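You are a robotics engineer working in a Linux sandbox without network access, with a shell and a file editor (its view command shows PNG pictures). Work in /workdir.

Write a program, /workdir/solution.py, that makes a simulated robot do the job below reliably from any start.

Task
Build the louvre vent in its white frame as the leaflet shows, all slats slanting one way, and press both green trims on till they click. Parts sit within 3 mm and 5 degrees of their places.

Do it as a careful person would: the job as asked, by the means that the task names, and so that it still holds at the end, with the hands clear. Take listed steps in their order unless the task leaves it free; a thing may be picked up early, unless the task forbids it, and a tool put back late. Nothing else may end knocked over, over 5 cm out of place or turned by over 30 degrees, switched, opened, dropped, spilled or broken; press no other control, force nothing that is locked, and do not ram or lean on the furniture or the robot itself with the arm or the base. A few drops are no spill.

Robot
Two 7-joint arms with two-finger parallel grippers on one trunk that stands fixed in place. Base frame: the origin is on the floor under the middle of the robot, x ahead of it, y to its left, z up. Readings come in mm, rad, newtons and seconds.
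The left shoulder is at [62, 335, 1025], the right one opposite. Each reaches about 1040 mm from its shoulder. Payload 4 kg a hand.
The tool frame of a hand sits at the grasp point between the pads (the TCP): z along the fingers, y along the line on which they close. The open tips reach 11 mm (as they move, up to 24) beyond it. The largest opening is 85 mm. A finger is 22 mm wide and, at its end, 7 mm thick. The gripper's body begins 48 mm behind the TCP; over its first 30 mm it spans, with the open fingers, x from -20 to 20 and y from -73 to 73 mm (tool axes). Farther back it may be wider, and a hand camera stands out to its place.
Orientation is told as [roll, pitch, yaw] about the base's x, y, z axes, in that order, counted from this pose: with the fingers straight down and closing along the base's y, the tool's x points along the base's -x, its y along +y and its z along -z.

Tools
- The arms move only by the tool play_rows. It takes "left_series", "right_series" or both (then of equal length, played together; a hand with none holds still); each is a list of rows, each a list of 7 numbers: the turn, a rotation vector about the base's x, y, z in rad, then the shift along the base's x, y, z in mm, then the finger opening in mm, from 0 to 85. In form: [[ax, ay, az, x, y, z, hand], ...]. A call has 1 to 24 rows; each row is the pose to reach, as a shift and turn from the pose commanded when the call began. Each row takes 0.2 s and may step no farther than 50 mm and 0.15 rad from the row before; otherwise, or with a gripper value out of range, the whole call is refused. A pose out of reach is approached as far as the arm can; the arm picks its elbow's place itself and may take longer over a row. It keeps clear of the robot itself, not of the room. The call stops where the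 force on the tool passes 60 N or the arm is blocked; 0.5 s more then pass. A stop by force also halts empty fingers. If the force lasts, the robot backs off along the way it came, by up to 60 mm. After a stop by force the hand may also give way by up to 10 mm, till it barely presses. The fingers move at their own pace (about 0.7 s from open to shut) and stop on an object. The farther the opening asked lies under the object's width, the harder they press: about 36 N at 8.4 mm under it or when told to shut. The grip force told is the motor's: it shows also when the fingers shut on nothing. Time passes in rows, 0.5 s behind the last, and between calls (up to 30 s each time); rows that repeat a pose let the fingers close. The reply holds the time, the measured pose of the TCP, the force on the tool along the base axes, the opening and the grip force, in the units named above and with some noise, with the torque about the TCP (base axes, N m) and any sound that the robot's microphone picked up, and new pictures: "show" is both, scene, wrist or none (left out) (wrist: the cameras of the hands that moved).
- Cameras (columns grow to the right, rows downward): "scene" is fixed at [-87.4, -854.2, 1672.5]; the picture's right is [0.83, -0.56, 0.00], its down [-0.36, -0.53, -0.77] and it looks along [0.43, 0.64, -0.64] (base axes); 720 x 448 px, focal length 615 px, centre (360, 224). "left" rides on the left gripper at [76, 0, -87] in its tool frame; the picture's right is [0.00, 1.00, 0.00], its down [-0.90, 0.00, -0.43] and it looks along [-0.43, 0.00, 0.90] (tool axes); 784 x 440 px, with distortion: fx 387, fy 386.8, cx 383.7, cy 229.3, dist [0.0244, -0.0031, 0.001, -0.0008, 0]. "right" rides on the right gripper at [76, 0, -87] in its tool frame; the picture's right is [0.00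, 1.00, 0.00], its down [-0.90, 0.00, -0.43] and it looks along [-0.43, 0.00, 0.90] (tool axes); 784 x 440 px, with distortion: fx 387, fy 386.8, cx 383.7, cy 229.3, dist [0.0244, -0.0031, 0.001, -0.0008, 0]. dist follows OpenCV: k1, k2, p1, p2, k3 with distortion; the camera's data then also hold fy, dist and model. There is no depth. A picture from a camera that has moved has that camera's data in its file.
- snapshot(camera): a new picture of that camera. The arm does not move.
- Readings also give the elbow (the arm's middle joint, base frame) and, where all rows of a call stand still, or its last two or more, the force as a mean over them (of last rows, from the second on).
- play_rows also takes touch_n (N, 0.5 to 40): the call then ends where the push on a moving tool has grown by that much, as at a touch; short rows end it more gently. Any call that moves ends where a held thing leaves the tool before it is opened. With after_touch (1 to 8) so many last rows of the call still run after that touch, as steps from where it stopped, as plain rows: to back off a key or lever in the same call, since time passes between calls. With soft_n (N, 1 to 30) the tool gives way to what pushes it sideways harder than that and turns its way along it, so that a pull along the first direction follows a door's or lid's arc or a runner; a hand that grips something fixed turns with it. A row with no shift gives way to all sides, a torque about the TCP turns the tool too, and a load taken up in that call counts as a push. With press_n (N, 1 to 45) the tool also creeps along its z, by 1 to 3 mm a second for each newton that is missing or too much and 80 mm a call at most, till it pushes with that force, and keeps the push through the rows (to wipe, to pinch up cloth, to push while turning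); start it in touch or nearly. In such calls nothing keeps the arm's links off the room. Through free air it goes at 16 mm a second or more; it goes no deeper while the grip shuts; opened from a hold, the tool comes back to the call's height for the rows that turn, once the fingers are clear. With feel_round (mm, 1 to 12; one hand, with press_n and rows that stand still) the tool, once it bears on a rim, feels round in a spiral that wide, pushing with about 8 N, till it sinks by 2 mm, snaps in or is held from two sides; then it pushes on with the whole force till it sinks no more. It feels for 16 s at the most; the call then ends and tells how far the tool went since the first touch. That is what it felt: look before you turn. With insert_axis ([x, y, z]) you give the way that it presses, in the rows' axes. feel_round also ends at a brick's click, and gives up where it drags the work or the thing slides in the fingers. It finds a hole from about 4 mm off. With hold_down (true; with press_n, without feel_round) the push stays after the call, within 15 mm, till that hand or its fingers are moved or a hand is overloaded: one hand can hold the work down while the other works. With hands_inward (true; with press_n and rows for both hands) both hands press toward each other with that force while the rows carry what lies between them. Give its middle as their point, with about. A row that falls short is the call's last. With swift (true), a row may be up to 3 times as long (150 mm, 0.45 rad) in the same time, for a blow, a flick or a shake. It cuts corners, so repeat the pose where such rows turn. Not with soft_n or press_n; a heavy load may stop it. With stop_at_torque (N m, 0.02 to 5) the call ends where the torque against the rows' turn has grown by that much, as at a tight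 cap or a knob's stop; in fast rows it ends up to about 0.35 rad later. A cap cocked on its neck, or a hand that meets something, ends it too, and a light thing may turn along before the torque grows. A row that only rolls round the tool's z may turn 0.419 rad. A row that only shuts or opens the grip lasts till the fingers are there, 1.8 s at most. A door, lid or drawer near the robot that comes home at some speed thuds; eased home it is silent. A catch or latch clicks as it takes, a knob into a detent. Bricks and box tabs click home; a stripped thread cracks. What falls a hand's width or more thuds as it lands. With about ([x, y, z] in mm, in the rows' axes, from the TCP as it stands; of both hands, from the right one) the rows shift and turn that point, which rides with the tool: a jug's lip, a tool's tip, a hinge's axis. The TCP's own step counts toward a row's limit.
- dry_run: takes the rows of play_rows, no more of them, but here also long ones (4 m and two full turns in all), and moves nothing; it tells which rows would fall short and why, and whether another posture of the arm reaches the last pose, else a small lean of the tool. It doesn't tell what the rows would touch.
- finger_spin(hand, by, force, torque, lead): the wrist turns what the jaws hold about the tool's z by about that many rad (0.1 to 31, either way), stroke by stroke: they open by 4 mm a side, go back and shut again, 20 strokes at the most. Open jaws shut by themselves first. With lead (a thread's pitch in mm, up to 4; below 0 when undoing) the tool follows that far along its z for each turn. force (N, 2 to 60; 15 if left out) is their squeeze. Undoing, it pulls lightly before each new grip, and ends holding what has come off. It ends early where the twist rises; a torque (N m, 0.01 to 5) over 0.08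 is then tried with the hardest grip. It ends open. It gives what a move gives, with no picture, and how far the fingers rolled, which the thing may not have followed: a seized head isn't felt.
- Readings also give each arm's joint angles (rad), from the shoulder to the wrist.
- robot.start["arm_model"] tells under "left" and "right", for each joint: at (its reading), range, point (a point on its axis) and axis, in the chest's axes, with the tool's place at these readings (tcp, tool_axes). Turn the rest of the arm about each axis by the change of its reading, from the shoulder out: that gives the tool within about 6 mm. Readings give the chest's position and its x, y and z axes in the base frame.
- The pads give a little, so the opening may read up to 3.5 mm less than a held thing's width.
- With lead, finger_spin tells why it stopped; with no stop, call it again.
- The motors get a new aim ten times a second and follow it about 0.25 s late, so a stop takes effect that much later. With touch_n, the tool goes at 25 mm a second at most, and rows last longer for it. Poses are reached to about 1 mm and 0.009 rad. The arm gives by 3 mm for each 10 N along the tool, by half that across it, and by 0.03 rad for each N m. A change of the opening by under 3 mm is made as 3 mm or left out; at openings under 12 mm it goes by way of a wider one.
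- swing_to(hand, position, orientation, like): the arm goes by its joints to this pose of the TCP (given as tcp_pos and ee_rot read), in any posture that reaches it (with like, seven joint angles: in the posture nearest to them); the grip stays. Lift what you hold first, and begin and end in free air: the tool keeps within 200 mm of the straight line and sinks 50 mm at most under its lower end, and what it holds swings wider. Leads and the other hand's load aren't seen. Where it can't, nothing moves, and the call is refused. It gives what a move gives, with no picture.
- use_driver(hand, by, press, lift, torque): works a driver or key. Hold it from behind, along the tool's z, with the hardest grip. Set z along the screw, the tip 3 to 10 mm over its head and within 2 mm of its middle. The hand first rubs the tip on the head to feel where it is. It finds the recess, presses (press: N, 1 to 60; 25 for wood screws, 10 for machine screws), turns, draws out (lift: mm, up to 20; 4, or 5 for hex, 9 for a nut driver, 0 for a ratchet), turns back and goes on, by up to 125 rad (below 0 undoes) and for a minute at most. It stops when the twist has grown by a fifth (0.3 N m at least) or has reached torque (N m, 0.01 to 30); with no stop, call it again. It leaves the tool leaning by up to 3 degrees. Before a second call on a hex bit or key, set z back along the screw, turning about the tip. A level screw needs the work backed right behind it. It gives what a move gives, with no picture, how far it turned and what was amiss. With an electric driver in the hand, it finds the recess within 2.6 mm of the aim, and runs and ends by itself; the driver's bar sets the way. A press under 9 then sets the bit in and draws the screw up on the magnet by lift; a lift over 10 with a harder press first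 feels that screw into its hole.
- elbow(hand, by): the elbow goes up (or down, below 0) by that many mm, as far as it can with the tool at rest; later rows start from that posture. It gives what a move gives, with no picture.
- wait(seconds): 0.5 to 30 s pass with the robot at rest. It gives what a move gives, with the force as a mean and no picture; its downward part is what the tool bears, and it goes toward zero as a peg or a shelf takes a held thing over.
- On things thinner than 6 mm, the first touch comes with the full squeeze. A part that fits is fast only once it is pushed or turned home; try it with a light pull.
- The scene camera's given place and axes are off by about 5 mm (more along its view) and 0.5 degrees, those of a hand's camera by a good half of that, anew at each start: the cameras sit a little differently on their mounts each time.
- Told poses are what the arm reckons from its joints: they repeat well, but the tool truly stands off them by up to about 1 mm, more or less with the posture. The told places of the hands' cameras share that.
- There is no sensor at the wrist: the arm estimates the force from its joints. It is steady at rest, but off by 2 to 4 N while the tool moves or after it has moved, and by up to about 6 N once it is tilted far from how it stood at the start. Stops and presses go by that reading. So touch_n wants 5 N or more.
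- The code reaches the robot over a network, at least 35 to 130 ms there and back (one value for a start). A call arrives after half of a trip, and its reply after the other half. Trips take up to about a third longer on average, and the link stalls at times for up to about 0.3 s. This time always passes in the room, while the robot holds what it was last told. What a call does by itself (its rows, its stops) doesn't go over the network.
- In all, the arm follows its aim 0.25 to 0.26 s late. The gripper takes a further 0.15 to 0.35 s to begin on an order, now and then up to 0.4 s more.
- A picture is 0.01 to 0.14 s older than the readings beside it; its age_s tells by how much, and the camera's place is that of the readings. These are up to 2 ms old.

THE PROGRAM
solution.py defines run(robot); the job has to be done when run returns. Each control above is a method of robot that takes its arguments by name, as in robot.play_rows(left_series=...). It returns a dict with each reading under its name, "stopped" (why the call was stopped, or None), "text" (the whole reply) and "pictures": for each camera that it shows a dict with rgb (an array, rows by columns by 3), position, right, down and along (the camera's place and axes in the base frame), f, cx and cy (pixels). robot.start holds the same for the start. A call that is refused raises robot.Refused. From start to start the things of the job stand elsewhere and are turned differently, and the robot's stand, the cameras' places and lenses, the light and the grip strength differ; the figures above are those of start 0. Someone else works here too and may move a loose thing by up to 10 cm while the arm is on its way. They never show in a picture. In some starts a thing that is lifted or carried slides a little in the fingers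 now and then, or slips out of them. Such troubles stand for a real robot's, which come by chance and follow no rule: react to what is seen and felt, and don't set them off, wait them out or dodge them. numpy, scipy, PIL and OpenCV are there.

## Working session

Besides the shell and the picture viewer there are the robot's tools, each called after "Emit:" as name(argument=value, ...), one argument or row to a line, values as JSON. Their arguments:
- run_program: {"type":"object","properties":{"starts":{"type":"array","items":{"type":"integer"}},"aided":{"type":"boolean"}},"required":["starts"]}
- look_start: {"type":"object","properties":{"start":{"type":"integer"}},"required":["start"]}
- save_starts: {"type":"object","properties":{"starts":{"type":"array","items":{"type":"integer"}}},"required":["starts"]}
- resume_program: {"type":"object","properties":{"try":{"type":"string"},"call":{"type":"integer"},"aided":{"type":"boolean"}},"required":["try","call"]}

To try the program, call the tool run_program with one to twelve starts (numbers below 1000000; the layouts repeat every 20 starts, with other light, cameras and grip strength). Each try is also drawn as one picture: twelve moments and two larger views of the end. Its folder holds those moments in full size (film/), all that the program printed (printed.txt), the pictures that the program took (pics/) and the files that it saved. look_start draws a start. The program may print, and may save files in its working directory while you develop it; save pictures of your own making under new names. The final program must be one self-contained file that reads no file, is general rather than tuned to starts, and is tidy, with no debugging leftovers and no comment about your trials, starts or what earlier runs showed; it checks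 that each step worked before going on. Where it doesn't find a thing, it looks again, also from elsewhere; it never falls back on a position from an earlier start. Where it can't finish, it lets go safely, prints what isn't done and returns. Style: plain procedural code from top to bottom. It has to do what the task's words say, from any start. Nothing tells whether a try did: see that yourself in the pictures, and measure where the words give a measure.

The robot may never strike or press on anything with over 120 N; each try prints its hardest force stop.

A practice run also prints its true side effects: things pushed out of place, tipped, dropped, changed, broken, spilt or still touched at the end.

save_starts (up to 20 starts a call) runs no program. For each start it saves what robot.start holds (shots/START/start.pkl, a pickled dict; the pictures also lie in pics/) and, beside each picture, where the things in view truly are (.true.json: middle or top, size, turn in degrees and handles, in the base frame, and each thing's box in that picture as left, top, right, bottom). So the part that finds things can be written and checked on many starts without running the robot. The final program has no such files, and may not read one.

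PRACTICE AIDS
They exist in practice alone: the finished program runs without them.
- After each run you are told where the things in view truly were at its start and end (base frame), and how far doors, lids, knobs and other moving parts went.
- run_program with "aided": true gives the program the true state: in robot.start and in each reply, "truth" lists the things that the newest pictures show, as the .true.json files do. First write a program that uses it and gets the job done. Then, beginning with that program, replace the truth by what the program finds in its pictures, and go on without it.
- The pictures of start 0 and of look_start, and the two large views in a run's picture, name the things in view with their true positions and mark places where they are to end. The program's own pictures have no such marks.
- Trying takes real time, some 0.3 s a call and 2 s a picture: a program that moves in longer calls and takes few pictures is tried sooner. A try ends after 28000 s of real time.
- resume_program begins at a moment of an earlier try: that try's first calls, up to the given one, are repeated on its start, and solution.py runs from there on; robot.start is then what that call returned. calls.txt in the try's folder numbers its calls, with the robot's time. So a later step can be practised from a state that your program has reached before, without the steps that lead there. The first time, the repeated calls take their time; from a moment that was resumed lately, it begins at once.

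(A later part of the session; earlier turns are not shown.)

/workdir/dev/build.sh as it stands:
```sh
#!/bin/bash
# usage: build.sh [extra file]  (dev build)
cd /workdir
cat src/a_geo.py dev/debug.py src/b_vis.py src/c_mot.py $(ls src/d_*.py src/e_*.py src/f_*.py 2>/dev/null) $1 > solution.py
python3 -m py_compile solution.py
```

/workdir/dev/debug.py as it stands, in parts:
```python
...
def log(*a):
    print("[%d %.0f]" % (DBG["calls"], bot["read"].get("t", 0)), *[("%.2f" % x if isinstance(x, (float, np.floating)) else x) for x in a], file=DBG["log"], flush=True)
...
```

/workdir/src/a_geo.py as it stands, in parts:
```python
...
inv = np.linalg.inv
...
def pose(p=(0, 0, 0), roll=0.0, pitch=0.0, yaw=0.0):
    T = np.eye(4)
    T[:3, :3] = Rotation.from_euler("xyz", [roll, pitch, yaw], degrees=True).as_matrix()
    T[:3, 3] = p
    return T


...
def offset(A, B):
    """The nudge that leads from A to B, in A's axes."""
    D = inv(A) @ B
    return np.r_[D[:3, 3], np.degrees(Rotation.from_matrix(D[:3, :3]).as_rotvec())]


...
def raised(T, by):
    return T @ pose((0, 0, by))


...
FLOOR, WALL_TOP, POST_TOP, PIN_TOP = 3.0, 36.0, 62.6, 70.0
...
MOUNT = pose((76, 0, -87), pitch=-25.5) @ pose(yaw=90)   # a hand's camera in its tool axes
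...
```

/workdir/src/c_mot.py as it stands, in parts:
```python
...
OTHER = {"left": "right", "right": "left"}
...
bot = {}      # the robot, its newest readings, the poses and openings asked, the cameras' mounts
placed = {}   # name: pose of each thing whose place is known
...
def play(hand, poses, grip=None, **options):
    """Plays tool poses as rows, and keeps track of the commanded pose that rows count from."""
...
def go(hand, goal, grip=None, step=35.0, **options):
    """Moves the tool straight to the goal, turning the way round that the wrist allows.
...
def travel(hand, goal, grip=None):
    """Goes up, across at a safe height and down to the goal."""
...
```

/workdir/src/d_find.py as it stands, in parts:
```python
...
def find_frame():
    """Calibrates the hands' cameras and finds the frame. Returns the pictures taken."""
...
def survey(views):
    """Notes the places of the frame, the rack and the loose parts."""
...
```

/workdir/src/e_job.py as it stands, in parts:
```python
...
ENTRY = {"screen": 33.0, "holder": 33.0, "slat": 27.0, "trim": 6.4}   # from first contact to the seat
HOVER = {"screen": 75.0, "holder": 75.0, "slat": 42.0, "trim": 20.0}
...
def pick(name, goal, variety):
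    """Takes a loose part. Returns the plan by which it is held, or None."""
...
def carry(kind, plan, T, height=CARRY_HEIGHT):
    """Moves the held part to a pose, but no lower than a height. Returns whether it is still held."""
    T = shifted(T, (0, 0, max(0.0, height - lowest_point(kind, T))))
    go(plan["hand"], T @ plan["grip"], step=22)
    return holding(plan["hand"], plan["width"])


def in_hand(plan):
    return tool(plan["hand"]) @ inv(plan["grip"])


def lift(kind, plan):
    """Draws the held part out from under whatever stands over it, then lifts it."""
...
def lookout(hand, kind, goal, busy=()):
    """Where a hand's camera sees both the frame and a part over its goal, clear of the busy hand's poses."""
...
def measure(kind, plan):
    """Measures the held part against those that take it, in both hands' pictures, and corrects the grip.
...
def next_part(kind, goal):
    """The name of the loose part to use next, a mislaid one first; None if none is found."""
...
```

Emit:
run_program(
  starts=[10,11,0,1,3,4,5,6],
)

```text
start 10: the program ran to its end; ended at 482 s after 175 calls; force stops 0; side effects: none; picture: runs/021_start10/film.png
truly, at the start (base frame, mm): insect screen middle [544.0, 292.0, 749.0], turned 8.0 degrees; slat holder middle [403.0, -27.0, 762.0], turned -90.0 degrees; slat holder middle [443.0, -34.0, 762.0], turned -91.0 degrees; louvre slat middle [399.0, -332.0, 769.0], turned 0.0 degrees; louvre slat middle [433.0, -332.0, 769.0], turned 0.0 degrees; louvre slat middle [467.0, -332.0, 769.0], turned 0.0 degrees; louvre slat middle [501.0, -332.0, 769.0], turned 0.0 degrees; louvre slat middle [535.0, -332.0, 769.0], turned 0.0 degrees; louvre slat middle [569.0, -332.0, 769.0], turned 0.0 degrees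; louvre slat middle [603.0, -332.0, 769.0], turned 0.0 degrees; louvre slat middle [637.0, -332.0, 769.0], turned 0.0 degrees; cover trim middle [530.0, 200.0, 746.0], turned 0.0 degrees; cover trim middle [488.0, -240.0, 746.0], turned 0.0 degrees; louvre frame middle [558.0, -30.0, 775.0], turned -90.0 degrees
truly, at the end (base frame, mm): insect screen middle [558.0, -30.0, 752.0], turned -90.0 degrees; slat holder middle [403.0, -27.0, 762.0], turned -90.0 degrees; slat holder middle [667.0, -39.0, 746.0], turned -92.0 degrees; louvre slat middle [399.0, -332.0, 769.0], turned 0.0 degrees; louvre slat middle [433.0, -332.0, 769.0], turned 0.0 degrees; louvre slat middle [467.0, -332.0, 769.0], turned 0.0 degrees; louvre slat middle [501.0, -332.0, 769.0], turned 0.0 degrees; louvre slat middle [535.0, -332.0, 769.0], turned 0.0 degrees; louvre slat middle [569.0, -332.0, 769.0], turned 0.0 degrees; louvre slat middle [603.0, -332.0, 769.0], turned 0.0 degrees; louvre slat middle [637.0, -332.0, 769.0], turned 0.0 degrees; cover trim middle [530.0, 200.0, 746.0], turned 0.0 degrees; cover trim middle [488.0, -240.0, 746.0], turned 0.0 degrees; louvre frame middle [558.0, -30.0, 775.0], turned -90.0 degrees; louvre leaflet middle [799.0, -93.0, 873.0], turned -90.0 degrees
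Not done: holder far

start 11: the program ran to its end; ended at 1177 s after 561 calls; force stops 0; side effects: none; picture: runs/021_start11/film.png
truly, at the start (base frame, mm): insect screen middle [498.0, 333.0, 749.0], turned -8.0 degrees; slat holder middle [405.0, 41.0, 762.0], turned -97.0 degrees; slat holder middle [484.0, 28.0, 762.0], turned -82.0 degrees; louvre slat middle [449.0, -282.0, 769.0], turned 0.0 degrees; louvre slat middle [483.0, -282.0, 769.0], turned 0.0 degrees; louvre slat middle [517.0, -282.0, 769.0], turned 0.0 degrees; louvre slat middle [551.0, -282.0, 769.0], turned 0.0 degrees; louvre slat middle [585.0, -282.0, 769.0], turned 0.0 degrees; louvre slat middle [619.0, -282.0, 769.0], turned 0.0 degrees; louvre slat middle [653.0, -282.0, 769.0], turned 0.0 degrees; louvre slat middle [687.0, -282.0, 769.0], turned 0.0 degrees; cover trim middle [541.0, 225.0, 746.0], turned -1.0 degrees; cover trim middle [541.0, -170.0, 746.0], turned -1.0 degrees; louvre frame middle [608.0, 20.0, 775.0], turned -90.0 degrees
truly, at the end (base frame, mm): insect screen middle [608.0, 19.0, 752.0], turned 90.0 degrees; slat holder middle [553.0, 20.0, 765.0], turned -90.0 degrees; slat holder middle [664.0, 20.0, 765.0], turned -90.0 degrees; louvre slat middle [610.0, 131.0, 782.0], turned 90.0 degrees; louvre slat middle [609.0, 99.0, 782.0], turned 90.0 degrees; louvre slat middle [609.0, 67.0, 782.0], turned 90.0 degrees; louvre slat middle [609.0, 35.0, 782.0], turned 90.0 degrees; louvre slat middle [609.0, 3.0, 782.0], turned 90.0 degrees; louvre slat middle [609.0, -29.0, 782.0], turned 90.0 degrees; louvre slat middle [609.0, -61.0, 782.0], turned 90.0 degrees; louvre slat middle [609.0, -93.0, 782.0], turned 90.0 degrees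; cover trim middle [554.0, 19.0, 809.0], turned 90.0 degrees; cover trim middle [663.0, 19.0, 809.0], turned -90.0 degrees

start 0: the program ran to its end; ended at 770 s after 403 calls; force stops 0; side effects: none; picture: runs/021_start0/film.png
truly, at the start (base frame, mm): insect screen middle [484.0, 321.0, 749.0], turned 13.0 degrees; slat holder middle [345.0, 2.0, 762.0], turned -86.0 degrees; slat holder middle [421.0, 49.0, 762.0], turned -94.0 degrees; louvre slat middle [399.0, -282.0, 769.0], turned 0.0 degrees; louvre slat middle [433.0, -282.0, 769.0], turned 0.0 degrees; louvre slat middle [467.0, -282.0, 769.0], turned 0.0 degrees; louvre slat middle [501.0, -282.0, 769.0], turned 0.0 degrees; louvre slat middle [535.0, -282.0, 769.0], turned 0.0 degrees; louvre slat middle [569.0, -282.0, 769.0], turned 0.0 degrees; louvre slat middle [603.0, -282.0, 769.0], turned 0.0 degrees; louvre slat middle [637.0, -282.0, 769.0], turned 0.0 degrees; cover trim middle [518.0, 222.0, 746.0], turned 0.0 degrees; cover trim middle [493.0, -177.0, 746.0], turned 0.0 degrees; louvre frame middle [558.0, 20.0, 775.0], turned -90.0 degrees; louvre leaflet middle [843.0, 24.0, 873.0], turned -80.0 degrees
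truly, at the end (base frame, mm): insect screen middle [559.0, 19.0, 752.0], turned 90.0 degrees; slat holder middle [503.0, 21.0, 765.0], turned -90.0 degrees; slat holder middle [614.0, 21.0, 765.0], turned -90.0 degrees; louvre slat middle [558.0, 132.0, 782.0], turned 90.0 degrees; louvre slat middle [558.0, 100.0, 782.0], turned 90.0 degrees; louvre slat middle [558.0, 68.0, 782.0], turned 90.0 degrees; louvre slat middle [558.0, 36.0, 782.0], turned 90.0 degrees; louvre slat middle [559.0, 4.0, 782.0], turned 90.0 degrees; louvre slat middle [559.0, -28.0, 782.0], turned 90.0 degrees; louvre slat middle [559.0, -60.0, 782.0], turned 90.0 degrees; louvre slat middle [559.0, -92.0, 782.0], turned 90.0 degrees; cover trim middle [613.0, 20.0, 809.0], turned 90.0 degrees; cover trim middle [504.0, 20.0, 809.0], turned -90.0 degrees

start 1: the program ran to its end; ended at 1027 s after 440 calls; force stops 0; side effects: none; picture: runs/021_start1/film.png
truly, at the start (base frame, mm): insect screen middle [630.0, 431.0, 749.0], turned 10.0 degrees; slat holder middle [483.0, 116.0, 762.0], turned -91.0 degrees; slat holder middle [395.0, 111.0, 762.0], turned 102.0 degrees; louvre slat middle [449.0, -182.0, 769.0], turned 0.0 degrees; louvre slat middle [483.0, -182.0, 769.0], turned 0.0 degrees; louvre slat middle [517.0, -182.0, 769.0], turned 0.0 degrees; louvre slat middle [551.0, -182.0, 769.0], turned 0.0 degrees; louvre slat middle [585.0, -182.0, 769.0], turned 0.0 degrees; louvre slat middle [619.0, -182.0, 769.0], turned 0.0 degrees; louvre slat middle [653.0, -182.0, 769.0], turned 0.0 degrees; louvre slat middle [687.0, -182.0, 769.0], turned 0.0 degrees; cover trim middle [546.0, 320.0, 746.0], turned -3.0 degrees; cover trim middle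 [561.0, -76.0, 746.0], turned -2.0 degrees; louvre frame middle [608.0, 120.0, 775.0], turned -90.0 degrees; louvre leaflet middle [875.0, 89.0, 873.0], turned -95.0 degrees
truly, at the end (base frame, mm): insect screen middle [608.0, 120.0, 752.0], turned 90.0 degrees; slat holder middle [664.0, 121.0, 765.0], turned -90.0 degrees; slat holder middle [553.0, 121.0, 765.0], turned -90.0 degrees; louvre slat middle [609.0, 232.0, 782.0], turned 90.0 degrees; louvre slat middle [608.0, 200.0, 782.0], turned 90.0 degrees; louvre slat middle [608.0, 168.0, 782.0], turned 90.0 degrees; louvre slat middle [608.0, 136.0, 782.0], turned 90.0 degrees; louvre slat middle [628.0, -48.0, 758.0], turned 82.0 degrees; louvre slat middle [619.0, -182.0, 769.0], turned 0.0 degrees; louvre slat middle [653.0, -182.0, 769.0], turned 0.0 degrees; louvre slat middle [687.0, -182.0, 769.0], turned 0.0 degrees; cover trim middle [546.0, 320.0, 746.0], turned -3.0 degrees; cover trim middle [561.0, -76.0, 746.0], turned -2.0 degrees; louvre frame middle [608.0, 120.0, 775.0], turned -90.0 degrees
Not done: slat 5

start 3: the program ran to its end; ended at 651 s after 281 calls; force stops 0; side effects: none; picture: runs/021_start3/film.png
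truly, at the start (base frame, mm): insect screen middle [665.0, 374.0, 749.0], turned -167.0 degrees; slat holder middle [490.0, 86.0, 762.0], turned -94.0 degrees; slat holder middle [412.0, 90.0, 762.0], turned 88.0 degrees; louvre slat middle [449.0, -232.0, 769.0], turned 0.0 degrees; louvre slat middle [483.0, -232.0, 769.0], turned 0.0 degrees; louvre slat middle [517.0, -232.0, 769.0], turned 0.0 degrees; louvre slat middle [551.0, -232.0, 769.0], turned 0.0 degrees; louvre slat middle [585.0, -232.0, 769.0], turned 0.0 degrees; louvre slat middle [619.0, -232.0, 769.0], turned 0.0 degrees; louvre slat middle [653.0, -232.0, 769.0], turned 0.0 degrees; louvre slat middle [687.0, -232.0, 769.0], turned 0.0 degrees; cover trim middle [531.0, 263.0, 746.0], turned 2.0 degrees; cover trim middle [564.0, -140.0, 746.0], turned 1.0 degrees; louvre frame middle [608.0, 70.0, 775.0], turned -90.0 degrees
truly, at the end (base frame, mm): insect screen middle [608.0, 69.0, 752.0], turned -90.0 degrees; slat holder middle [663.0, 70.0, 765.0], turned -90.0 degrees; slat holder middle [553.0, 70.0, 765.0], turned -90.0 degrees; louvre slat middle [609.0, 181.0, 782.0], turned 90.0 degrees; louvre slat middle [609.0, 149.0, 782.0], turned 90.0 degrees; louvre slat middle [486.0, -165.0, 760.0], turned -90.0 degrees; louvre slat middle [552.0, -232.0, 769.0], turned 0.0 degrees; louvre slat middle [585.0, -232.0, 769.0], turned 0.0 degrees; louvre slat middle [619.0, -232.0, 769.0], turned 0.0 degrees; louvre slat middle [653.0, -232.0, 769.0], turned 0.0 degrees; louvre slat middle [687.0, -232.0, 769.0], turned 0.0 degrees; cover trim middle [531.0, 263.0, 746.0], turned 2.0 degrees; cover trim middle [564.0, -140.0, 746.0], turned 1.0 degrees; louvre frame middle [608.0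, 69.0, 775.0], turned -90.0 degrees
Not done: slat 3

start 4: the program ran to its end; ended at 889 s after 444 calls; force stops 0; side effects: none; picture: runs/021_start4/film.png
truly, at the start (base frame, mm): insect screen middle [481.0, 339.0, 749.0], turned -173.0 degrees; slat holder middle [426.0, 25.0, 762.0], turned -92.0 degrees; slat holder middle [361.0, -6.0, 762.0], turned 91.0 degrees; louvre slat middle [399.0, -282.0, 769.0], turned 0.0 degrees; louvre slat middle [433.0, -282.0, 769.0], turned 0.0 degrees; louvre slat middle [467.0, -282.0, 769.0], turned 0.0 degrees; louvre slat middle [501.0, -282.0, 769.0], turned 0.0 degrees; louvre slat middle [535.0, -282.0, 769.0], turned 0.0 degrees; louvre slat middle [569.0, -282.0, 769.0], turned 0.0 degrees; louvre slat middle [603.0, -282.0, 769.0], turned 0.0 degrees; louvre slat middle [637.0, -282.0, 769.0], turned 0.0 degrees; cover trim middle [480.0, 221.0, 746.0], turned 6.0 degrees; cover trim middle [491.0, -193.0, 746.0], turned -1.0 degrees; louvre frame middle [558.0, 20.0, 775.0], turned -90.0 degrees
truly, at the end (base frame, mm): insect screen middle [558.0, 20.0, 752.0], turned -90.0 degrees; slat holder middle [614.0, 21.0, 765.0], turned -90.0 degrees; slat holder middle [503.0, 21.0, 765.0], turned -90.0 degrees; louvre slat middle [559.0, 132.0, 782.0], turned 90.0 degrees; louvre slat middle [559.0, 100.0, 782.0], turned 90.0 degrees; louvre slat middle [559.0, 68.0, 782.0], turned 90.0 degrees; louvre slat middle [559.0, 36.0, 782.0], turned 90.0 degrees; louvre slat middle [558.0, 4.0, 782.0], turned 90.0 degrees; louvre slat middle [559.0, -28.0, 782.0], turned 90.0 degrees; louvre slat middle [558.0, -60.0, 782.0], turned 90.0 degrees; louvre slat middle [558.0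, -92.0, 782.0], turned 90.0 degrees; cover trim middle [612.0, 20.0, 809.0], turned 90.0 degrees; cover trim middle [503.0, 20.0, 809.0], turned 90.0 degrees

start 5: the program ran to its end; ended at 762 s after 393 calls; force stops 0; side effects: none; picture: runs/021_start5/film.png
truly, at the start (base frame, mm): insect screen middle [474.0, 424.0, 749.0], turned 12.0 degrees; slat holder middle [395.0, 135.0, 762.0], turned 90.0 degrees; slat holder middle [428.0, 107.0, 762.0], turned -89.0 degrees; louvre slat middle [399.0, -182.0, 769.0], turned 0.0 degrees; louvre slat middle [433.0, -182.0, 769.0], turned 0.0 degrees; louvre slat middle [467.0, -182.0, 769.0], turned 0.0 degrees; louvre slat middle [501.0, -182.0, 769.0], turned 0.0 degrees; louvre slat middle [535.0, -182.0, 769.0], turned 0.0 degrees; louvre slat middle [569.0, -182.0, 769.0], turned 0.0 degrees; louvre slat middle [603.0, -182.0, 769.0], turned 0.0 degrees; louvre slat middle [637.0, -182.0, 769.0], turned 0.0 degrees; cover trim middle [521.0, 311.0, 746.0], turned -2.0 degrees; cover trim middle [493.0, -90.0, 746.0], turned 1.0 degrees; louvre frame middle [558.0, 120.0, 775.0], turned -90.0 degrees; louvre leaflet middle [850.0, 156.0, 873.0], turned -82.0 degrees
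truly, at the end (base frame, mm): insect screen middle [559.0, 120.0, 752.0], turned 90.0 degrees; slat holder middle [504.0, 122.0, 765.0], turned -90.0 degrees; slat holder middle [614.0, 121.0, 765.0], turned -90.0 degrees; louvre slat middle [559.0, 233.0, 782.0], turned 90.0 degrees; louvre slat middle [559.0, 201.0, 782.0], turned 90.0 degrees; louvre slat middle [559.0, 169.0, 782.0], turned -90.0 degrees; louvre slat middle [559.0, 137.0, 782.0], turned 90.0 degrees; louvre slat middle [559.0, 105.0, 782.0], turned 90.0 degrees; louvre slat middle [559.0, 73.0, 782.0], turned 90.0 degrees; louvre slat middle [559.0, 41.0, 782.0], turned 90.0 degrees; louvre slat middle [559.0, 9.0, 782.0], turned 90.0 degrees; cover trim middle [613.0, 121.0, 809.0], turned 90.0 degrees; cover trim middle [504.0, 121.0, 809.0], turned 90.0 degrees; louvre frame middle [558.0, 121.0, 775.0], turned -90.0 degrees

start 6: the program ran to its end; ended at 1010 s after 492 calls; force stops 0; side effects: none; picture: runs/021_start6/film.png
truly, at the start (base frame, mm): insect screen middle [520.0, 293.0, 749.0], turned 0.0 degrees; slat holder middle [288.0, -53.0, 762.0], turned -96.0 degrees; slat holder middle [358.0, 7.0, 762.0], turned -97.0 degrees; louvre slat middle [349.0, -332.0, 769.0], turned 0.0 degrees; louvre slat middle [383.0, -332.0, 769.0], turned 0.0 degrees; louvre slat middle [417.0, -332.0, 769.0], turned 0.0 degrees; louvre slat middle [451.0, -332.0, 769.0], turned 0.0 degrees; louvre slat middle [485.0, -332.0, 769.0], turned 0.0 degrees; louvre slat middle [519.0, -332.0, 769.0], turned 0.0 degrees; louvre slat middle [553.0, -332.0, 769.0], turned 0.0 degrees; louvre slat middle [587.0, -332.0, 769.0], turned 0.0 degrees; cover trim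 middle [500.0, 184.0, 746.0], turned 3.0 degrees; cover trim middle [440.0, -230.0, 746.0], turned -1.0 degrees; louvre frame middle [508.0, -30.0, 775.0], turned -90.0 degrees
truly, at the end (base frame, mm): insect screen middle [508.0, -31.0, 752.0], turned -90.0 degrees; slat holder middle [453.0, -29.0, 765.0], turned -90.0 degrees; slat holder middle [564.0, -29.0, 765.0], turned -90.0 degrees; louvre slat middle [508.0, 82.0, 782.0], turned 90.0 degrees; louvre slat middle [508.0, 50.0, 782.0], turned 90.0 degrees; louvre slat middle [509.0, 18.0, 782.0], turned 90.0 degrees; louvre slat middle [508.0, -14.0, 782.0], turned 90.0 degrees; louvre slat middle [508.0, -46.0, 782.0], turned 90.0 degrees; louvre slat middle [508.0, -78.0, 782.0], turned 90.0 degrees; louvre slat middle [509.0, -110.0, 782.0], turned 90.0 degrees; louvre slat middle [509.0, -142.0, 782.0], turned 90.0 degrees; cover trim middle [562.0, -30.0, 809.0], turned -90.0 degrees; cover trim middle [453.0, -30.0, 809.0], turned -90.0 degrees; louvre leaflet middle [762.0, -128.0, 873.0], turned -95.0 degrees; louvre frame middle [508.0, -30.0, 775.0], turned -90.0 degrees
```

```bash
cd /workdir; cat > dev/ev <<'E'
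#!/bin/bash
# events of a run
for d in /workdir/runs/$1*/; do echo "== $(basename $d) $(cat $d/printed.txt | tail -2 | tr '\n' ' ' | cut -c1-200)"; grep "LOST\|FOUND\|not found\|CLOSE\|SHORT\|lay down\|in giver\|plan.*None\|JAM\|UNTW\|REFUS\|lookout sh\|plan.*', -\?90,\|NUDGE\|DRAG\|out of reach\|blocked" $d/log.txt | sed 's/np.float64//; s/array//; s/  */ /g' | cut -c1-125 | head -${2:-40}; done
E
chmod +x dev/ev; dev/ev 021 30
```

```text
== 021_start0 
[22 62] LOST screen [-53.64 221.05 88.81 0.14 -0.21 -56.7 ]
[32 78] FOUND screen 0.97 [-63. 266.38 8.3 -4.47 -3.42 -68.77] up [ 0.09 -0.03 1. ]
[228 437] LOST slat [ 0.29 -69.22 92.88 24.84 -24.33 87.99]
[239 457] FOUND slat 0.74 [ 1.09 -98. 48.27 68.56 69.24 -68.89] up [-1. 0. 0.01]
[239 457] plan slat loose 0 ((7.6), 'left', -90, ([-24.25, 0. , 0. , 12. , 13.98, 8. , 180.75]))
[254 497] in giver 0.86 [-0.65 -2.84 0.14 0.1 0.11 -0.11]
[258 505] CLOSE arms 77.91 hands 4.23
[259 506] CLOSE arms 77.97 hands 4.46
[260 508] CLOSE arms 77.94 hands 4.52
[261 509] CLOSE arms 77.87 hands 4.39
[320 614] UNTWIST right [0.667, 0.536, 1.15, 1.447, -0.487, 1.466, -1.091]
[362 686] LOST trim [-56.7 -81.31 92.13 0.03 -0.01 -39.05]
[373 704] FOUND trim 0.91 [ -65.84 -105.6 50.66 30.37 16.58 -56.49] up [-0.46 0.29 0.84]
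== 021_start1 Not done: slat 5 
[22 74] LOST screen [ 0.17 -0.15 89.52 -0.03 -0.23 -0.23]
[32 89] FOUND screen 0.99 [-0.49 4.29 20.04 6.83 -0.16 0.39] up [0. 0.12 0.99]
[206 411] LOST slat [ -8.31 -118.62 90.8 16.95 -16.78 89.08]
[217 431] not found slat 0.46 [ 19.67 -180.01 7.28 -39.99 37.42 76.56] up [-0.77 -0.08 0.64]
[225 454] not found slat 0.49 [ 19.44 -183.17 11.23 -55.9 57.66 74.12] up [-0.96 -0.01 0.28]
[233 477] not found slat 0.43 [ 19.89 -179.03 5.33 -30.92 26.95 79.63] up [-0.61 -0.08 0.79]
[241 500] FOUND slat 0.75 [ 18.62 -179.54 0.51 -24.2 28.57 79.89] up [-0.56 0.01 0.83]
[241 500] plan slat loose 0 None
[249 524] not found slat 0.46 [ 19.72 -182.49 10.67 -55.44 53.38 69. ] up [-0.94 -0.1 0.32]
[257 547] not found slat 0.45 [ 20.06 -183.48 11.21 -50.88 50.06 74.88] up [-0.91 -0.05 0.41]
[265 570] not found slat 0.44 [ 18.7 -184.05 13.04 -52.18 56.33 77.79] up [-0.94 0.04 0.34]
[273 591] not found slat 0.43 [ 17.9 -185.62 17.26 -56.36 62.76 77.5 ] up [-0.97 0.08 0.23]
[281 614] not found slat 0.44 [ 17.62 -185.03 16.13 -55.36 62.14 77.67] up [-0.97 0.08 0.25]
[289 637] not found slat 0.40 [ 19.76 -178.58 2.86 -28.37 27. 79.94] up [-0.58 -0.05 0.81]
[297 660] FOUND slat 0.91 [ 18.5 -179.63 0.48 -25.49 29.78 78.98] up [-0.59 0. 0.81]
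[305 683] not found slat 0.42 [ 19.74 -178.54 3.89 -28.17 25.78 80.56] up [-0.57 -0.06 0.82]
[313 705] not found slat 0.43 [ 19.54 -178.5 4.16 -28.26 25.24 80.1 ] up [-0.57 -0.07 0.82]
[322 732] not found slat 0.41 [ 155.03 -137. 10.61 3.19 67.83 -11.96] up [-0.92 -0.07 0.38]
[331 758] FOUND slat 0.56 [ 184.38 -150.73 39.81 1.34 22.13 -4.76] up [-0.38 0.01 0.93]
[331 758] plan slat loose 0 ((11.6), 'left', -90, ([-40.42, 0. , 24. , 12. , 43.01, 8. , 265.04]))
[345 798] FOUND slat 0.57 [ 184.76 -142.82 37.78 1.78 36.62 -4.87] up [-0.6 0. 0.8]
[345 798] plan slat loose 0 ((9.3), 'left', -90, ([-40.42, 0. , 8. , 12. , 41.67, 8. , 264.94]))
[348 816] plan slat loose 0 ((9.4), 'left', -90, ([-40.42, 0. , 8. , 12. , 55.24, 8. , 265.04]))
[368 852] FOUND slat 0.57 [ 191.22 -151.46 39.43 0.79 22.48 -4.29] up [-0.38 -0. 0.92]
[368 852] plan slat loose 0 ((12.1), 'left', -90, ([ 32.33, 0. , 24. , 12. , 42.75, 8. , 265.79]))
[372 871] plan slat loose 0 ((11.9), 'left', -90, ([-24.25, 0. , 24. , 12. , 37.79, 8. , 265.46]))
[392 905] FOUND slat 0.59 [ 226.32 -157.19 39.17 0.02 23.27 1.12] up [-0.4 0. 0.92]
[392 905] plan slat loose 0 ((11.5), 'left', -90, ([ 24.25, 0. , 20. , 12. , 44.28, 8. , -88.92]))
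[404 944] reply play_rows ['right hand out of reach, approached as far as the arm can: row 12 (row 12: joint 4 at its end (1 
[404 944] SHORT right [-28.34 -30.08 16.26 1.09 -0.39 -0.13]
== 021_start10 Not done: holder far 
[48 120] LOST holder [55.03 0.17 78.1 0.08 -0. -0.17]
[58 135] FOUND holder 0.88 [86.97 -8.63 6.18 1.83 90.69 -1.86] up [-1. -0. -0.01]
[58 135] plan holder loose 0 ((10.2), 'right', -90, ([33.33, 10. , 0. , 6. , 9.74, 8.24, 87.61]))
[76 186] FOUND holder 0.88 [86.99 -8.56 6.06 1.81 90.59 -1.87] up [-1. -0. -0.01]
[76 186] plan holder loose 0 ((10.3), 'right', -90, ([33.33, 10. , 0. , 6. , 9.71, 8.21, 87.61]))
[77 210] UNTWIST right [-0.73, 0.813, -1.51, 1.389, -2.334, -1.649, 0.899]
[96 248] FOUND holder 0.88 [86.97 -8.55 6.07 1.81 90.66 -1.86] up [-1. -0. -0.01]
[96 248] plan holder loose 0 ((11.9), 'right', -90, ([33.33, 10. , 0. , 6. , 9.66, 8.16, 87.62]))
[114 296] FOUND holder 0.87 [86.94 -8.63 6.13 1.81 90.75 -1.87] up [-1. -0. -0.01]
[114 296] plan holder loose 0 ((12.5), 'left', -90, ([ 66.67, -10. , 0. , 6. , 9.56, 8.06, 267.74]))
[128 346] FOUND holder 0.87 [86.86 -8.69 6.19 1.79 90.71 -1.89] up [-1. -0. -0.01]
[128 346] plan holder loose 0 ((11.4), 'right', -90, ([33.33, 10. , 0. , 6. , 9.71, 8.21, 87.61]))
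[146 394] FOUND holder 0.87 [86.92 -8.65 6.12 1.79 90.69 -1.88] up [-1. -0. -0.01]
[146 394] plan holder loose 0 ((11.6), 'right', -90, ([33.33, 10. , 0. , 6. , 9.66, 8.16, 87.61]))
[164 442] FOUND holder 0.88 [86.86 -8.63 6.19 1.79 90.79 -1.87] up [-1. -0. -0.01]
[164 442] plan holder loose 0 ((12.1), 'right', -90, ([33.33, 10. , 0. , 6. , 9.64, 8.14, 87.61]))
== 021_start11 
[21 71] LOST screen [-110.9 312.68 89.28 -0.18 0.01 82.13]
[31 89] FOUND screen 0.97 [-111.5 313.93 1. -0.27 0.35 82.18] up [-0.01 0. 1. ]
[73 176] LOST holder [55.1 0.23 70. 0.22 0.27 -0.23]
[85 200] FOUND holder 0.83 [55.68 1.68 18.11 5.76 1.74 -0.11] up [-0.03 0.1 0.99]
[87 234] reply play_rows ['left hand out of reach, approached as far as the arm can: row 4 (row 4: joint 5, 6 at its end (1 i
[88 236] reply play_rows ['left hand out of reach, approached as far as the arm can: row 2 (row 2: joint 5, 6 at its end (1 i
[89 236] reply play_rows ['left hand out of reach, approached as far as the arm can: row 2 (row 2: joint 5, 6 at its end (1 i
[91 239] reply play_rows ['left hand out of reach, approached as far as the arm can: row 3 (row 3: joint 5, 6 at its end (1 i
[92 240] reply play_rows ['left hand out of reach, approached as far as the arm can: row 2 (row 2: joint 5, 6 at its end (1 i
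[93 241] reply play_rows ['left hand out of reach, approached as far as the arm can: row 3 (row 3: joint 5, 6 at its end (1 i
[116 285] JAM 6.58 -0.80
[121 294] JAM 2.50 -1.60
[126 305] JAM -6.53 -0.80
[128 310] lay down [-130. -0. 0. 0. 0. 180.]
[145 346] FOUND holder 0.84 [-131.45 0.47 -0.04 0.12 0.06 -179.83] up [-0. -0. 1.]
[166 415] JAM -2.89 0.80
[171 426] JAM 7.48 0.00
[176 437] JAM -5.80 0.80
[178 441] lay down [-130. -0. 0. 0. 0. 0.]
[193 468] FOUND holder 0.75 [-129.42 -3.83 -0.14 0.01 -0.19 -0.03] up [0. 0. 1.]
[362 787] LOST slat [ 11.96 -302.69 92.21 -0.27 0.04 32.35]
[373 805] FOUND slat 0.85 [ 10.85 -302.04 23.94 -0.11 -0.98 17.5 ] up [ 0.02 -0. 1. ]
[375 820] UNTWIST right [0.604, 0.489, 1.014, 1.44, -0.415, 1.438, -1.161]
[454 955] LOST trim [ -14.05 -110.49 92.32 -0. -0.2 -54.51]
[464 973] FOUND trim 0.64 [ -32.66 -150.87 78.48 -52.63 -53.45 -77.91] up [0.93 0. 0.37]
[464 973] plan trim loose 0 ((7.1), 'right', 90, ([-33.33, 0. , 0. , 12. , 17.57, 9.5 , 180.53]))
[466 993] plan trim loose 0 ((7.2), 'right', 90, ([-33.33, 0. , 0. , 12. , 17.47, 9.5 , 180.39]))
[484 1021] FOUND trim 0.72 [ -37.79 -140.49 60.5 -39.37 -40.18 -83.3 ] up [0.78 0.01 0.63]
== 021_start3 Not done: slat 3 
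[80 173] JAM -5.46 0.80
[85 183] JAM -12.50 1.60
[85 183] lookout shifted
[87 189] CLOSE arms 33.04 hands 38.89
[88 191] CLOSE arms 31.48 hands 37.47
[89 192] CLOSE arms 36.37 hands 41.47
[89 192] lookout shifted
[90 193] CLOSE arms 36.30 hands 41.42
[91 194] CLOSE arms 36.30 hands 41.42
[91 194] JAM -14.96 2.40
[92 197] CLOSE arms -16.59 hands 0.00
[92 197] reply play_rows ['left hand out of reach, approached as far as the arm can: row 4 (row 4: the arm would meet the oth
[92 197] SHORT left [-1.2 0.04 -0.11 0. 5.5 0.37]
[93 198] CLOSE arms -15.72 hands 0.00
[93 198] reply play_rows ['left hand out of reach, approached as far as the arm can: row 1 (row 1: the arm would meet the oth
[93 198] SHORT left [-1.66 -0.17 0.33 0.06 5.62 0.37]
[94 200] lay down [-190. -20. 0. 0. 0. 180.]
[112 239] FOUND holder 0.83 [-189.55 13.18 0.35 -0.33 0.17 179.91] up [-0. 0. 1.]
[139 308] JAM 5.94 -0.80
[205 425] LOST slat [ -78.68 -256.45 91.24 3.3 -3.45 89.89]
[216 444] FOUND slat 0.90 [-122.49 -214.17 13.5 56.22 56.18 -77.13] up [-0.95 -0. 0.3 ]
[216 444] plan slat loose 0 None
[224 470] not found slat 0.42 [-122.41 -269.82 9.7 -43.27 44.13 82.32] up [-0.83 0.01 0.56]
[232 492] FOUND slat 0.89 [-122.39 -214.21 13.51 56.33 55.84 -77.19] up [-0.95 0. 0.31]
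[232 492] plan slat loose 0 None
[240 517] not found slat 0.48 [-122.23 -271.17 11.76 -48.56 48.83 79.88] up [-0.89 0. 0.46]
[248 540] FOUND slat 0.87 [-122.36 -214.15 13.53 56.33 56. -77.15] up [-0.95 -0. 0.3 ]
[248 540] plan slat loose 0 None
[256 563] FOUND slat 0.88 [-122.39 -213.95 13.26 55.75 -56.36 76.32] up [ 0.95 -0. 0.3 ]
[256 563] plan slat loose 0 None
== 021_start4 
[54 122] JAM -6.17 0.80
[76 164] LOST holder [-146.65 -17.31 91.93 0.4 0.14 -114.93]
[87 182] FOUND holder 0.90 [-168.74 -23.62 23.08 95.96 48.18 -79.49] up [-0.98 0.16 -0.09]
[87 182] plan holder loose 0 ((6.8), 'right', -90, ([ 33.33, 0. , 0. , 12. , 27.76, 9.5 , -28.07]))
[104 246] in giver 0.81 [ 0.97 1.62 0.55 -0.09 0.42 0.23]
[123 290] JAM -6.45 0.80
[233 488] LOST slat [ -22.03 -303.85 92.26 0.05 0.18 70.46]
[244 506] FOUND slat 0.75 [ -44.14 -328.55 27.69 -63.28 57.53 42.58] up [-0.92 -0.37 0.12]
[244 506] plan slat loose 0 ((12.2), 'right', -90, ([-24.25, 0. , 0. , 12. , 10.67, 8. , 162.45]))
[254 534] lay down [-139. 20. 1.5 -127.28 0. 127.28]
[271 568] FOUND slat 0.67 [-181.07 21.58 -0.07 -0.2 86.73 0.73] up [-1. 0.01 0.06]
[271 568] plan slat loose 0 None
[279 591] FOUND slat 0.65 [-181.05 21.68 -0.03 0.11 86.04 0.87] up [-1. 0.01 0.07]
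[279 591] plan slat loose 0 ((13.2), 'left', -90, ([ 48.5 , 0. , 4. , 12. , 1.83, 1.83, -89.57]))
[295 632] in giver 0.85 [-0.69 0.31 0.18 0.46 3.72 -1.15]
[299 640] CLOSE arms 82.12 hands 7.60
[300 641] CLOSE arms 82.39 hands 7.47
[301 643] CLOSE arms 82.53 hands 7.57
[302 644] CLOSE arms 82.57 hands 7.73
== 021_start5 
[21 70] LOST screen [-84.53 303.7 81.96 0.07 0.04 -77.62]
[31 86] FOUND screen 0.98 [-82.96 304.04 0.59 -0.02 -0.15 -77.44] up [0. 0. 1.]
[92 206] LOST holder [-105.26 6.22 92.36 -0.27 -0.01 -83.61]
[102 223] FOUND holder 0.95 [-109.76 9.53 26.91 9.03 -8.77 -93.34] up [-0.01 0.19 0.98]
[121 285] JAM -6.11 0.80
[186 399] LOST slat [ -90.02 -302.23 92.25 -0.06 -0.04 64.18]
[197 416] FOUND slat 0.70 [ -88.5 -332.89 23.75 -22.26 49.8 9.23] up [-0.77 -0.27 0.58]
== 021_start6 
[21 60] LOST screen [ 12.25 323.87 82.48 -0.03 -0.15 -89.88]
[31 78] FOUND screen 0.99 [ 12.98 321.81 0.55 -0.16 -0.16 -89.76] up [0. 0. 1.]
[69 166] LOST holder [46.91 1.35 91.64 0.15 -0.11 -0.17]
[80 187] FOUND holder 0.83 [26.47 3.65 21.44 5.88 -0.19 0.01] up [0. 0.1 0.99]
[273 554] LOST slat [ 45.6 -301.96 92.48 -0.02 -0.02 76.8 ]
[284 574] FOUND slat 0.80 [ 30.77 -326.41 30.66 -57.25 -86.48 -85.74] up [ 0.92 0.39 -0.01]
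[284 574] plan slat loose 0 ((12.0), 'right', 90, ([ 32.33, 0. , 0. , 12. , 16.53, 8. , 179.91]))
[295 605] lay down [-169. 60. 1.5 -0. -90. 0. ]
[311 638] FOUND slat 0.71 [-210.62 60.74 0.08 0.47 84.93 -1.1 ] up [-1. -0.01 0.09]
[311 638] plan slat loose 0 ((17.4), 'right', -90, ([-32.33, 0. , 4. , 12. , 1.47, 1.47, 268.96]))
[323 670] lay down [-211. 60. 1.5 0. 90. 0. ]
[340 702] FOUND slat 0.87 [-167.53 59.35 1.14 0.02 -89.96 -0.55] up [1. 0.01 0. ]
[340 702] plan slat loose 0 ((9.3), 'left', 90, ([24.25, 0. , 0. , 12. , 2.72, 2.72, 89.65]))
[357 748] in giver 0.84 [ 1.18 -0.03 -0.62 -0.43 0.13 0.48]
[361 757] CLOSE arms 81.21 hands 5.95
[362 758] CLOSE arms 81.69 hands 6.41
[363 759] CLOSE arms 81.33 hands 6.06
[364 761] CLOSE arms 81.19 hands 4.07
[401 832] UNTWIST right [0.602, 0.489, 1.011, 1.443, -0.414, 1.435, -1.161]
[444 910] LOST trim [-57.45 -89.93 92.48 -0.15 0.02 137.55]
[455 930] FOUND trim 0.85 [ -69.23 -122.31 51.14 -21.93 -58.13 -71.63] up [0.8 0.27 0.53]
```

```bash
cd /workdir && for r in 3 4 5; do echo == $r; awk '/STEP holder far/,/STEP slat 1/' runs/021_start$r/log.txt | grep "plan\|held\|before\|after\|seated\|JAM" | sed 's/np.float64//; s/array//; s/  */ /g' | awk '{k=$1$2$3; if ($3=="held") {h=$0; next} if (h) print h; h=""; print}' | cut -c1-140 | head -42; done
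```

```text
== 3
[33 90] plan holder loose 1 ((2.7), 'left', 0, ([ 0. , 0. , 0. , 12. , 44.34, 9.5 , 266.46]))
[49 115] held holder 0.70 0.63 0.94 [-0.14 -0.41 0.01 0.09 0.24 -0.11] [-0.35 0.12 -0.14 -0.02 0.15 0.09] [0.16 0.56 0.32]
[50 118] before [ 0.07 0.15 36.53 0.19 0.14 -0.16] [-0.3, -0.8, -1.5]
[51 121] after [ 0.13 -0.29 0.03 -0.04 0.09 -0.16] [-0.3, -0.9, 0.6]
[53 122] seated holder 0.61 [-0.03 -0.37 -0.13 -0.15 0.08 -0.06] [0.52 0.35 0.88]
[57 129] seated holder 0.75 [-0.17 -0.42 0.21 -0.13 -0.22 0.02] [0.75 0.58 0.84]
[57 129] plan holder loose 0 ((2.5), 'left', 0, ([ 0. , 0. , 0. , 12. , 43.67, 9.5 , 88.02]))
[75 164] held holder 0.70 0.64 0.96 [-0.01 -0.28 0.05 -0.08 -0.11 -0.13] [-0.02 -0. 0.01 0.02 -0.11 0.01] [0.15 0.54 0.32]
[76 168] before [ 0.81 -0. 36.49 -0.19 -0.12 0.22] [0.1, -1.2, -1.6]
[77 170] after [ 0.22 -0.83 16.69 -0.71 0.16 0.1 ] [0.4, -0.1, 2.1]
[80 173] held holder 7 0.59 0.36 [ 0.29 -3.52 -1.71 -5.47 0.07 0.18] [ 0.42 0.14 -0.1 -0.14 -0.03 -0.08] [0.17 0.57 0.31]
[80 173] JAM -5.46 0.80
[81 178] before [ 0.68 2.74 37.54 -0.32 -0.09 0.18] [-0.5, 3.4, 1.7]
[82 180] after [ 1.12 3.22 26.97 -0.15 -0.2 0.06] [-0.1, 2.7, 1.5]
[85 183] held holder 7 0.82 0.60 [ -0.04 15.7 -2.8 -12.52 0.02 -0.14] [-0.03 0.04 -0.03 -0.01 0.07 -0.03] [0.16 0.58 0.26]
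[85 183] JAM -12.50 1.60
[87 189] before [ 0.21 1.16 37.35 -0.74 0. 0.22] [-0.4, 0.8, 2.6]
[88 191] after [ 0.15 1.33 35.46 -0.57 0.11 0.14] [-0.4, 1.4, 1.5]
[91 194] held holder 7 0.90 0.58 [ -0.07 -10.64 -6.1 -14.94 -0.03 -0.01] [-0.14 0.08 -0.07 -0.02 0.03 0. ] [0.19 0.79 0.27]
[91 194] JAM -14.96 2.40
[112 239] plan holder loose 0 ((2.5), 'left', 0, ([ 0. , 0. , 0. , 12. , 44.26, 9.5 , 89.89]))
[129 290] held holder 2.50 0.63 0.70 [ 0.14 6.86 -3.13 0.69 0.02 0.08] [ 0.43 -0.17 0.13 0.01 0.09 -0.11] [0.19 0.54 0.35]
[130 294] before [ 0.11 2.38 36.9 0.07 0.18 0.16] [-0.2, 4.5, 0.1]
[131 295] after [ 0.83 2.61 30.45 0.47 0.07 0.16] [0.0, 1.9, -0.5]
[134 298] held holder 2.50 0.71 0.94 [-0.16 -7.09 3.47 -0.6 0.1 -0.05] [-0.09 0.05 -0. 0.02 0.09 0. ] [0.15 0.43 0.29]
[135 303] before [-0. 0.17 36.51 0.09 0. 0.07] [-0.5, -1.4, -2.5]
[136 305] after [ 0.11 -0.03 17.11 0.49 -0.11 -0.05] [0.3, -0.7, 0.1]
[139 308] held holder 2.50 0.65 0.88 [-0.15 3.34 0.22 5.73 0.11 -0.11] [-0.15 0.1 0.27 0.19 0.1 0.01] [0.16 0.54 0.4 ]
[139 308] JAM 5.94 -0.80
[140 312] before [ 0.3 -1.15 36.83 0.07 -0.11 -0.07] [0.2, -0.7, -1.9]
[141 315] after [ 0.1 -1.6 0.94 -0.27 -0.11 -0.07] [-0.7, -0.9, 0.6]
[143 317] seated holder 0.70 [-0.36 -0.66 0.95 -0.07 0.12 -0.03] [0.56 0.49 0.92]
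[147 322] seated holder 0.77 [-0.45 -0.11 0.42 -0.02 -0.13 -0. ] [0.64 0.68 0.85]
== 4
[33 89] plan holder loose 0 ((3.4), 'left', 0, ([ 0. , -10. , 0. , 12. , 42.71, 9.5 , 268.19]))
[49 113] held holder 0.70 0.78 0.92 [ 0.17 -0.08 0.55 0.02 -0.07 0.06] [ 0.42 0.05 0.1 0.04 -0.07 -0.15] [0.19 0.64 0.4 ]
[50 117] before [ 0.32 0.02 36.8 -0.14 -0.2 -0.17] [-0.4, 0.0, -0.5]
[51 119] after [ 0.57 0.12 16.72 -0.54 -0.03 0.2 ] [-1.1, 0.3, 0.2]
[54 122] held holder 2.50 0.79 0.96 [ 0.11 -4.03 0.21 -6.13 -0.09 0.02] [ 0.32 0.09 -0.11 -0.04 -0.06 -0.13] [0.18 0.68 0.35]
[54 122] JAM -6.17 0.80
[55 126] before [ 0.4 0.72 37.4 -0.07 -0.03 0.07] [-0.6, -0.2, -1.6]
[56 129] after [ 0.5 0.92 0.1 0.22 -0.03 0.07] [-1.2, 2.0, 4.2]
[58 131] seated holder 0.70 [ 0.42 0.5 -0.11 -0.09 -0.08 0.09] [0.59 0.53 0.87]
[62 136] seated holder 0.87 [ 0.3 0.17 -0.16 -0.07 -0.03 0.09] [0.87 0.84 0.89]
[62 136] plan holder loose 1 ((2.8), 'left', 0, ([ 0. , 0. , 0. , 12. , 43.55, 9.5 , 90.95]))
[87 182] plan holder loose 0 ((6.8), 'right', -90, ([ 33.33, 0. , 0. , 12. , 27.76, 9.5 , -28.07]))
[118 281] held holder 0.70 0.90 0.94 [ 0.09 0.08 0.87 -0.08 -0.18 0.09] [ 0.18 0.01 0.14 0.01 -0.16 -0.05] [0.2 0.59 0.42]
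[119 285] before [-0.07 0.25 36.06 -0.05 -0. 0.31] [-1.3, -0.1, -0.3]
[120 287] after [ 1.25 -0.53 19.89 -0.62 -0.29 0.25] [-1.6, 0.1, 2.6]
[123 290] held holder 2.50 0.90 0.94 [ 0.05 -4.24 -2.82 -6.46 -0.07 0.14] [ 0.21 0.15 0.18 0. 0.06 -0.08] [0.21 0.67 0.36]
[123 290] JAM -6.45 0.80
[124 294] before [ 0.01 0.83 36.44 -0.08 -0.19 0.13] [-0.6, -0.5, 1.1]
[125 296] after [-0.27 0.72 0.68 -0.2 -0.25 0.01] [-1.8, 1.6, 6.2]
[127 298] seated holder 0.81 [-0.31 0.62 0.47 -0.19 -0.14 -0.04] [0.81 0.77 0.79]
[131 304] seated holder 0.81 [-0.3 0.28 0. -0.11 -0.3 0.19] [0.76 0.69 0.94]
== 5
[54 138] plan holder loose 1 ((2.0), 'left', 0, ([ 0. , 0. , 0. , 12. , 20.09, 9.5 , -89.22]))
[70 163] held holder 0.70 0.84 0.85 [-0.05 -0.18 0.69 0.07 0.07 0.01] [-0.09 0.17 -0.04 0.02 0.01 0.03] [0.15 0.51 0.3 ]
[71 167] before [ 0.34 -0.28 37.08 -0.07 -0. -0.16] [-1.0, 0.8, -2.3]
[72 170] after [ 0.7 -0.08 0.28 -0.07 -0.06 -0.16] [-0.9, 1.5, 3.0]
[74 171] seated holder 0.71 [ 0.36 -0.3 -0.07 -0.13 -0.02 -0.07] [0.59 0.56 0.86]
[78 177] seated holder 0.83 [ 0.15 -0.2 -0.1 -0.09 -0.23 -0.04] [0.83 0.79 0.8 ]
[78 177] plan holder loose 0 ((2.2), 'left', 0, ([ 0. , 0. , 0. , 12. , 43.6 , 9.5 , 89.76]))
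[102 223] plan holder loose 0 ((2.0), 'left', 0, ([ 0. , 0. , 0. , 12. , 69.08, 9.5 , 176.34]))
[116 276] held holder 0.70 0.76 0.88 [-0.01 -0.37 0.45 0.01 -0. 0.04] [ 0.03 0.25 -0.13 0. 0.04 -0.03] [0.19 0.63 0.37]
[117 280] before [-0.13 -0.24 36.83 0.07 0.04 0.11] [-0.7, 1.5, -1.9]
[118 282] after [-0.43 -0.14 16.33 -0.62 0.04 0.22] [-1.4, 2.3, 0.8]
[121 285] held holder 2.50 0.82 0.86 [ 0.05 -4.25 0.52 -6.05 0.06 0.1 ] [ 0.13 0.36 -0.23 -0.06 0.11 -0.08] [0.18 0.68 0.31]
[121 285] JAM -6.11 0.80
[122 289] before [-0.8 0.75 36.29 -0.03 0.39 -0.08] [-0.5, -1.0, -2.2]
[123 292] after [-0.18 0.81 -0.01 0.03 0.28 0.02] [-1.2, 0.8, 1.8]
[125 293] seated holder 0.73 [ 0.08 0.16 -0.08 -0.05 -0.23 0.1 ] [0.65 0.59 0.86]
[129 299] seated holder 0.82 [ 0.05 0.23 -0.17 -0.01 -0.45 0.07] [0.81 0.81 0.83]
```

```bash
cd /workdir && cat > dev/x_wig.py <<'E'

def run(robot):
    bot.update(robot=robot, read=dict(robot.start), grip={hand: 85 for hand in OTHER}, mount={hand: MOUNT for hand in OTHER}, aim={})
    rng = np.random.default_rng(int(robot.start["pictures"]["left"]["rgb"].sum()))
    survey(find_frame())
    F = placed["frame"]; kind = "holder"
    goal = F @ pose((55 * rng.choice([-1, 1]), 0, FLOOR))
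    source = next_part(kind, goal)
    plan = pick(source, goal, 0); placed.pop(source); lift(kind, plan); hand = plan["hand"]
    hover = raised(goal, HOVER[kind]); carry(kind, plan, hover); taken = plan["grip"]
    last = None
    for k in range(25):
        go(hand, hover @ plan["grip"], step=15)
        travel(OTHER[hand], lookout(OTHER[hand], kind, goal, [T @ plan["grip"] for T in (hover, goal)]), 85)
        before = plan["grip"]; measure(kind, plan)
        tipped = offset(inv(before), inv(plan["grip"]))
        if last: log("RESULT", *last, "tipped", tipped[[1, 2, 3]])
        total = offset(inv(taken), inv(plan["grip"]))[3]
        if abs(total) > 4:
            go(hand, goal @ pose((0, -4 * np.sign(total), ENTRY[kind] + 6)) @ plan["grip"], step=12)
            go(hand, goal @ pose((0, -4 * np.sign(total), ENTRY[kind] - 2.2 * abs(total))) @ plan["grip"], step=4, touch_n=7)
            last = None
            continue
        a = rng.uniform(0, 6.28); e = rng.choice([0, 1.0, 1.6]); r = rng.choice([1.2, 1.8])
        off = np.array([e * np.cos(a), e * np.sin(a), 0])
        go(hand, goal @ pose(off + (0, 0, ENTRY[kind] + 3)) @ plan["grip"], step=12)
        b = offset(goal, in_hand(plan))
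        rows = [goal @ pose(off + (r * np.cos(t), r * np.sin(t), ENTRY[kind] + 1.5 - 6 * t / (8 * np.pi))) @ plan["grip"] for t in np.linspace(0, 8 * np.pi, 24)]
        stop = play(hand, rows, touch_n=15)["stopped"]
        m = offset(goal, in_hand(plan)); f = bot["read"][hand + "_force"]
        go(hand, goal @ pose(off * 0.5 + (0, 0, -2)) @ plan["grip"], step=5, touch_n=7)
        last = ("r", r, "off", off[:2], "b", b[[0, 1, 5]], "stop", bool(stop), np.array(f), "z", offset(goal, in_hand(plan))[2])
    go(hand, hover @ plan["grip"], step=15)
E
dev/build.sh dev/x_wig.py
```

```text
(no output)
```

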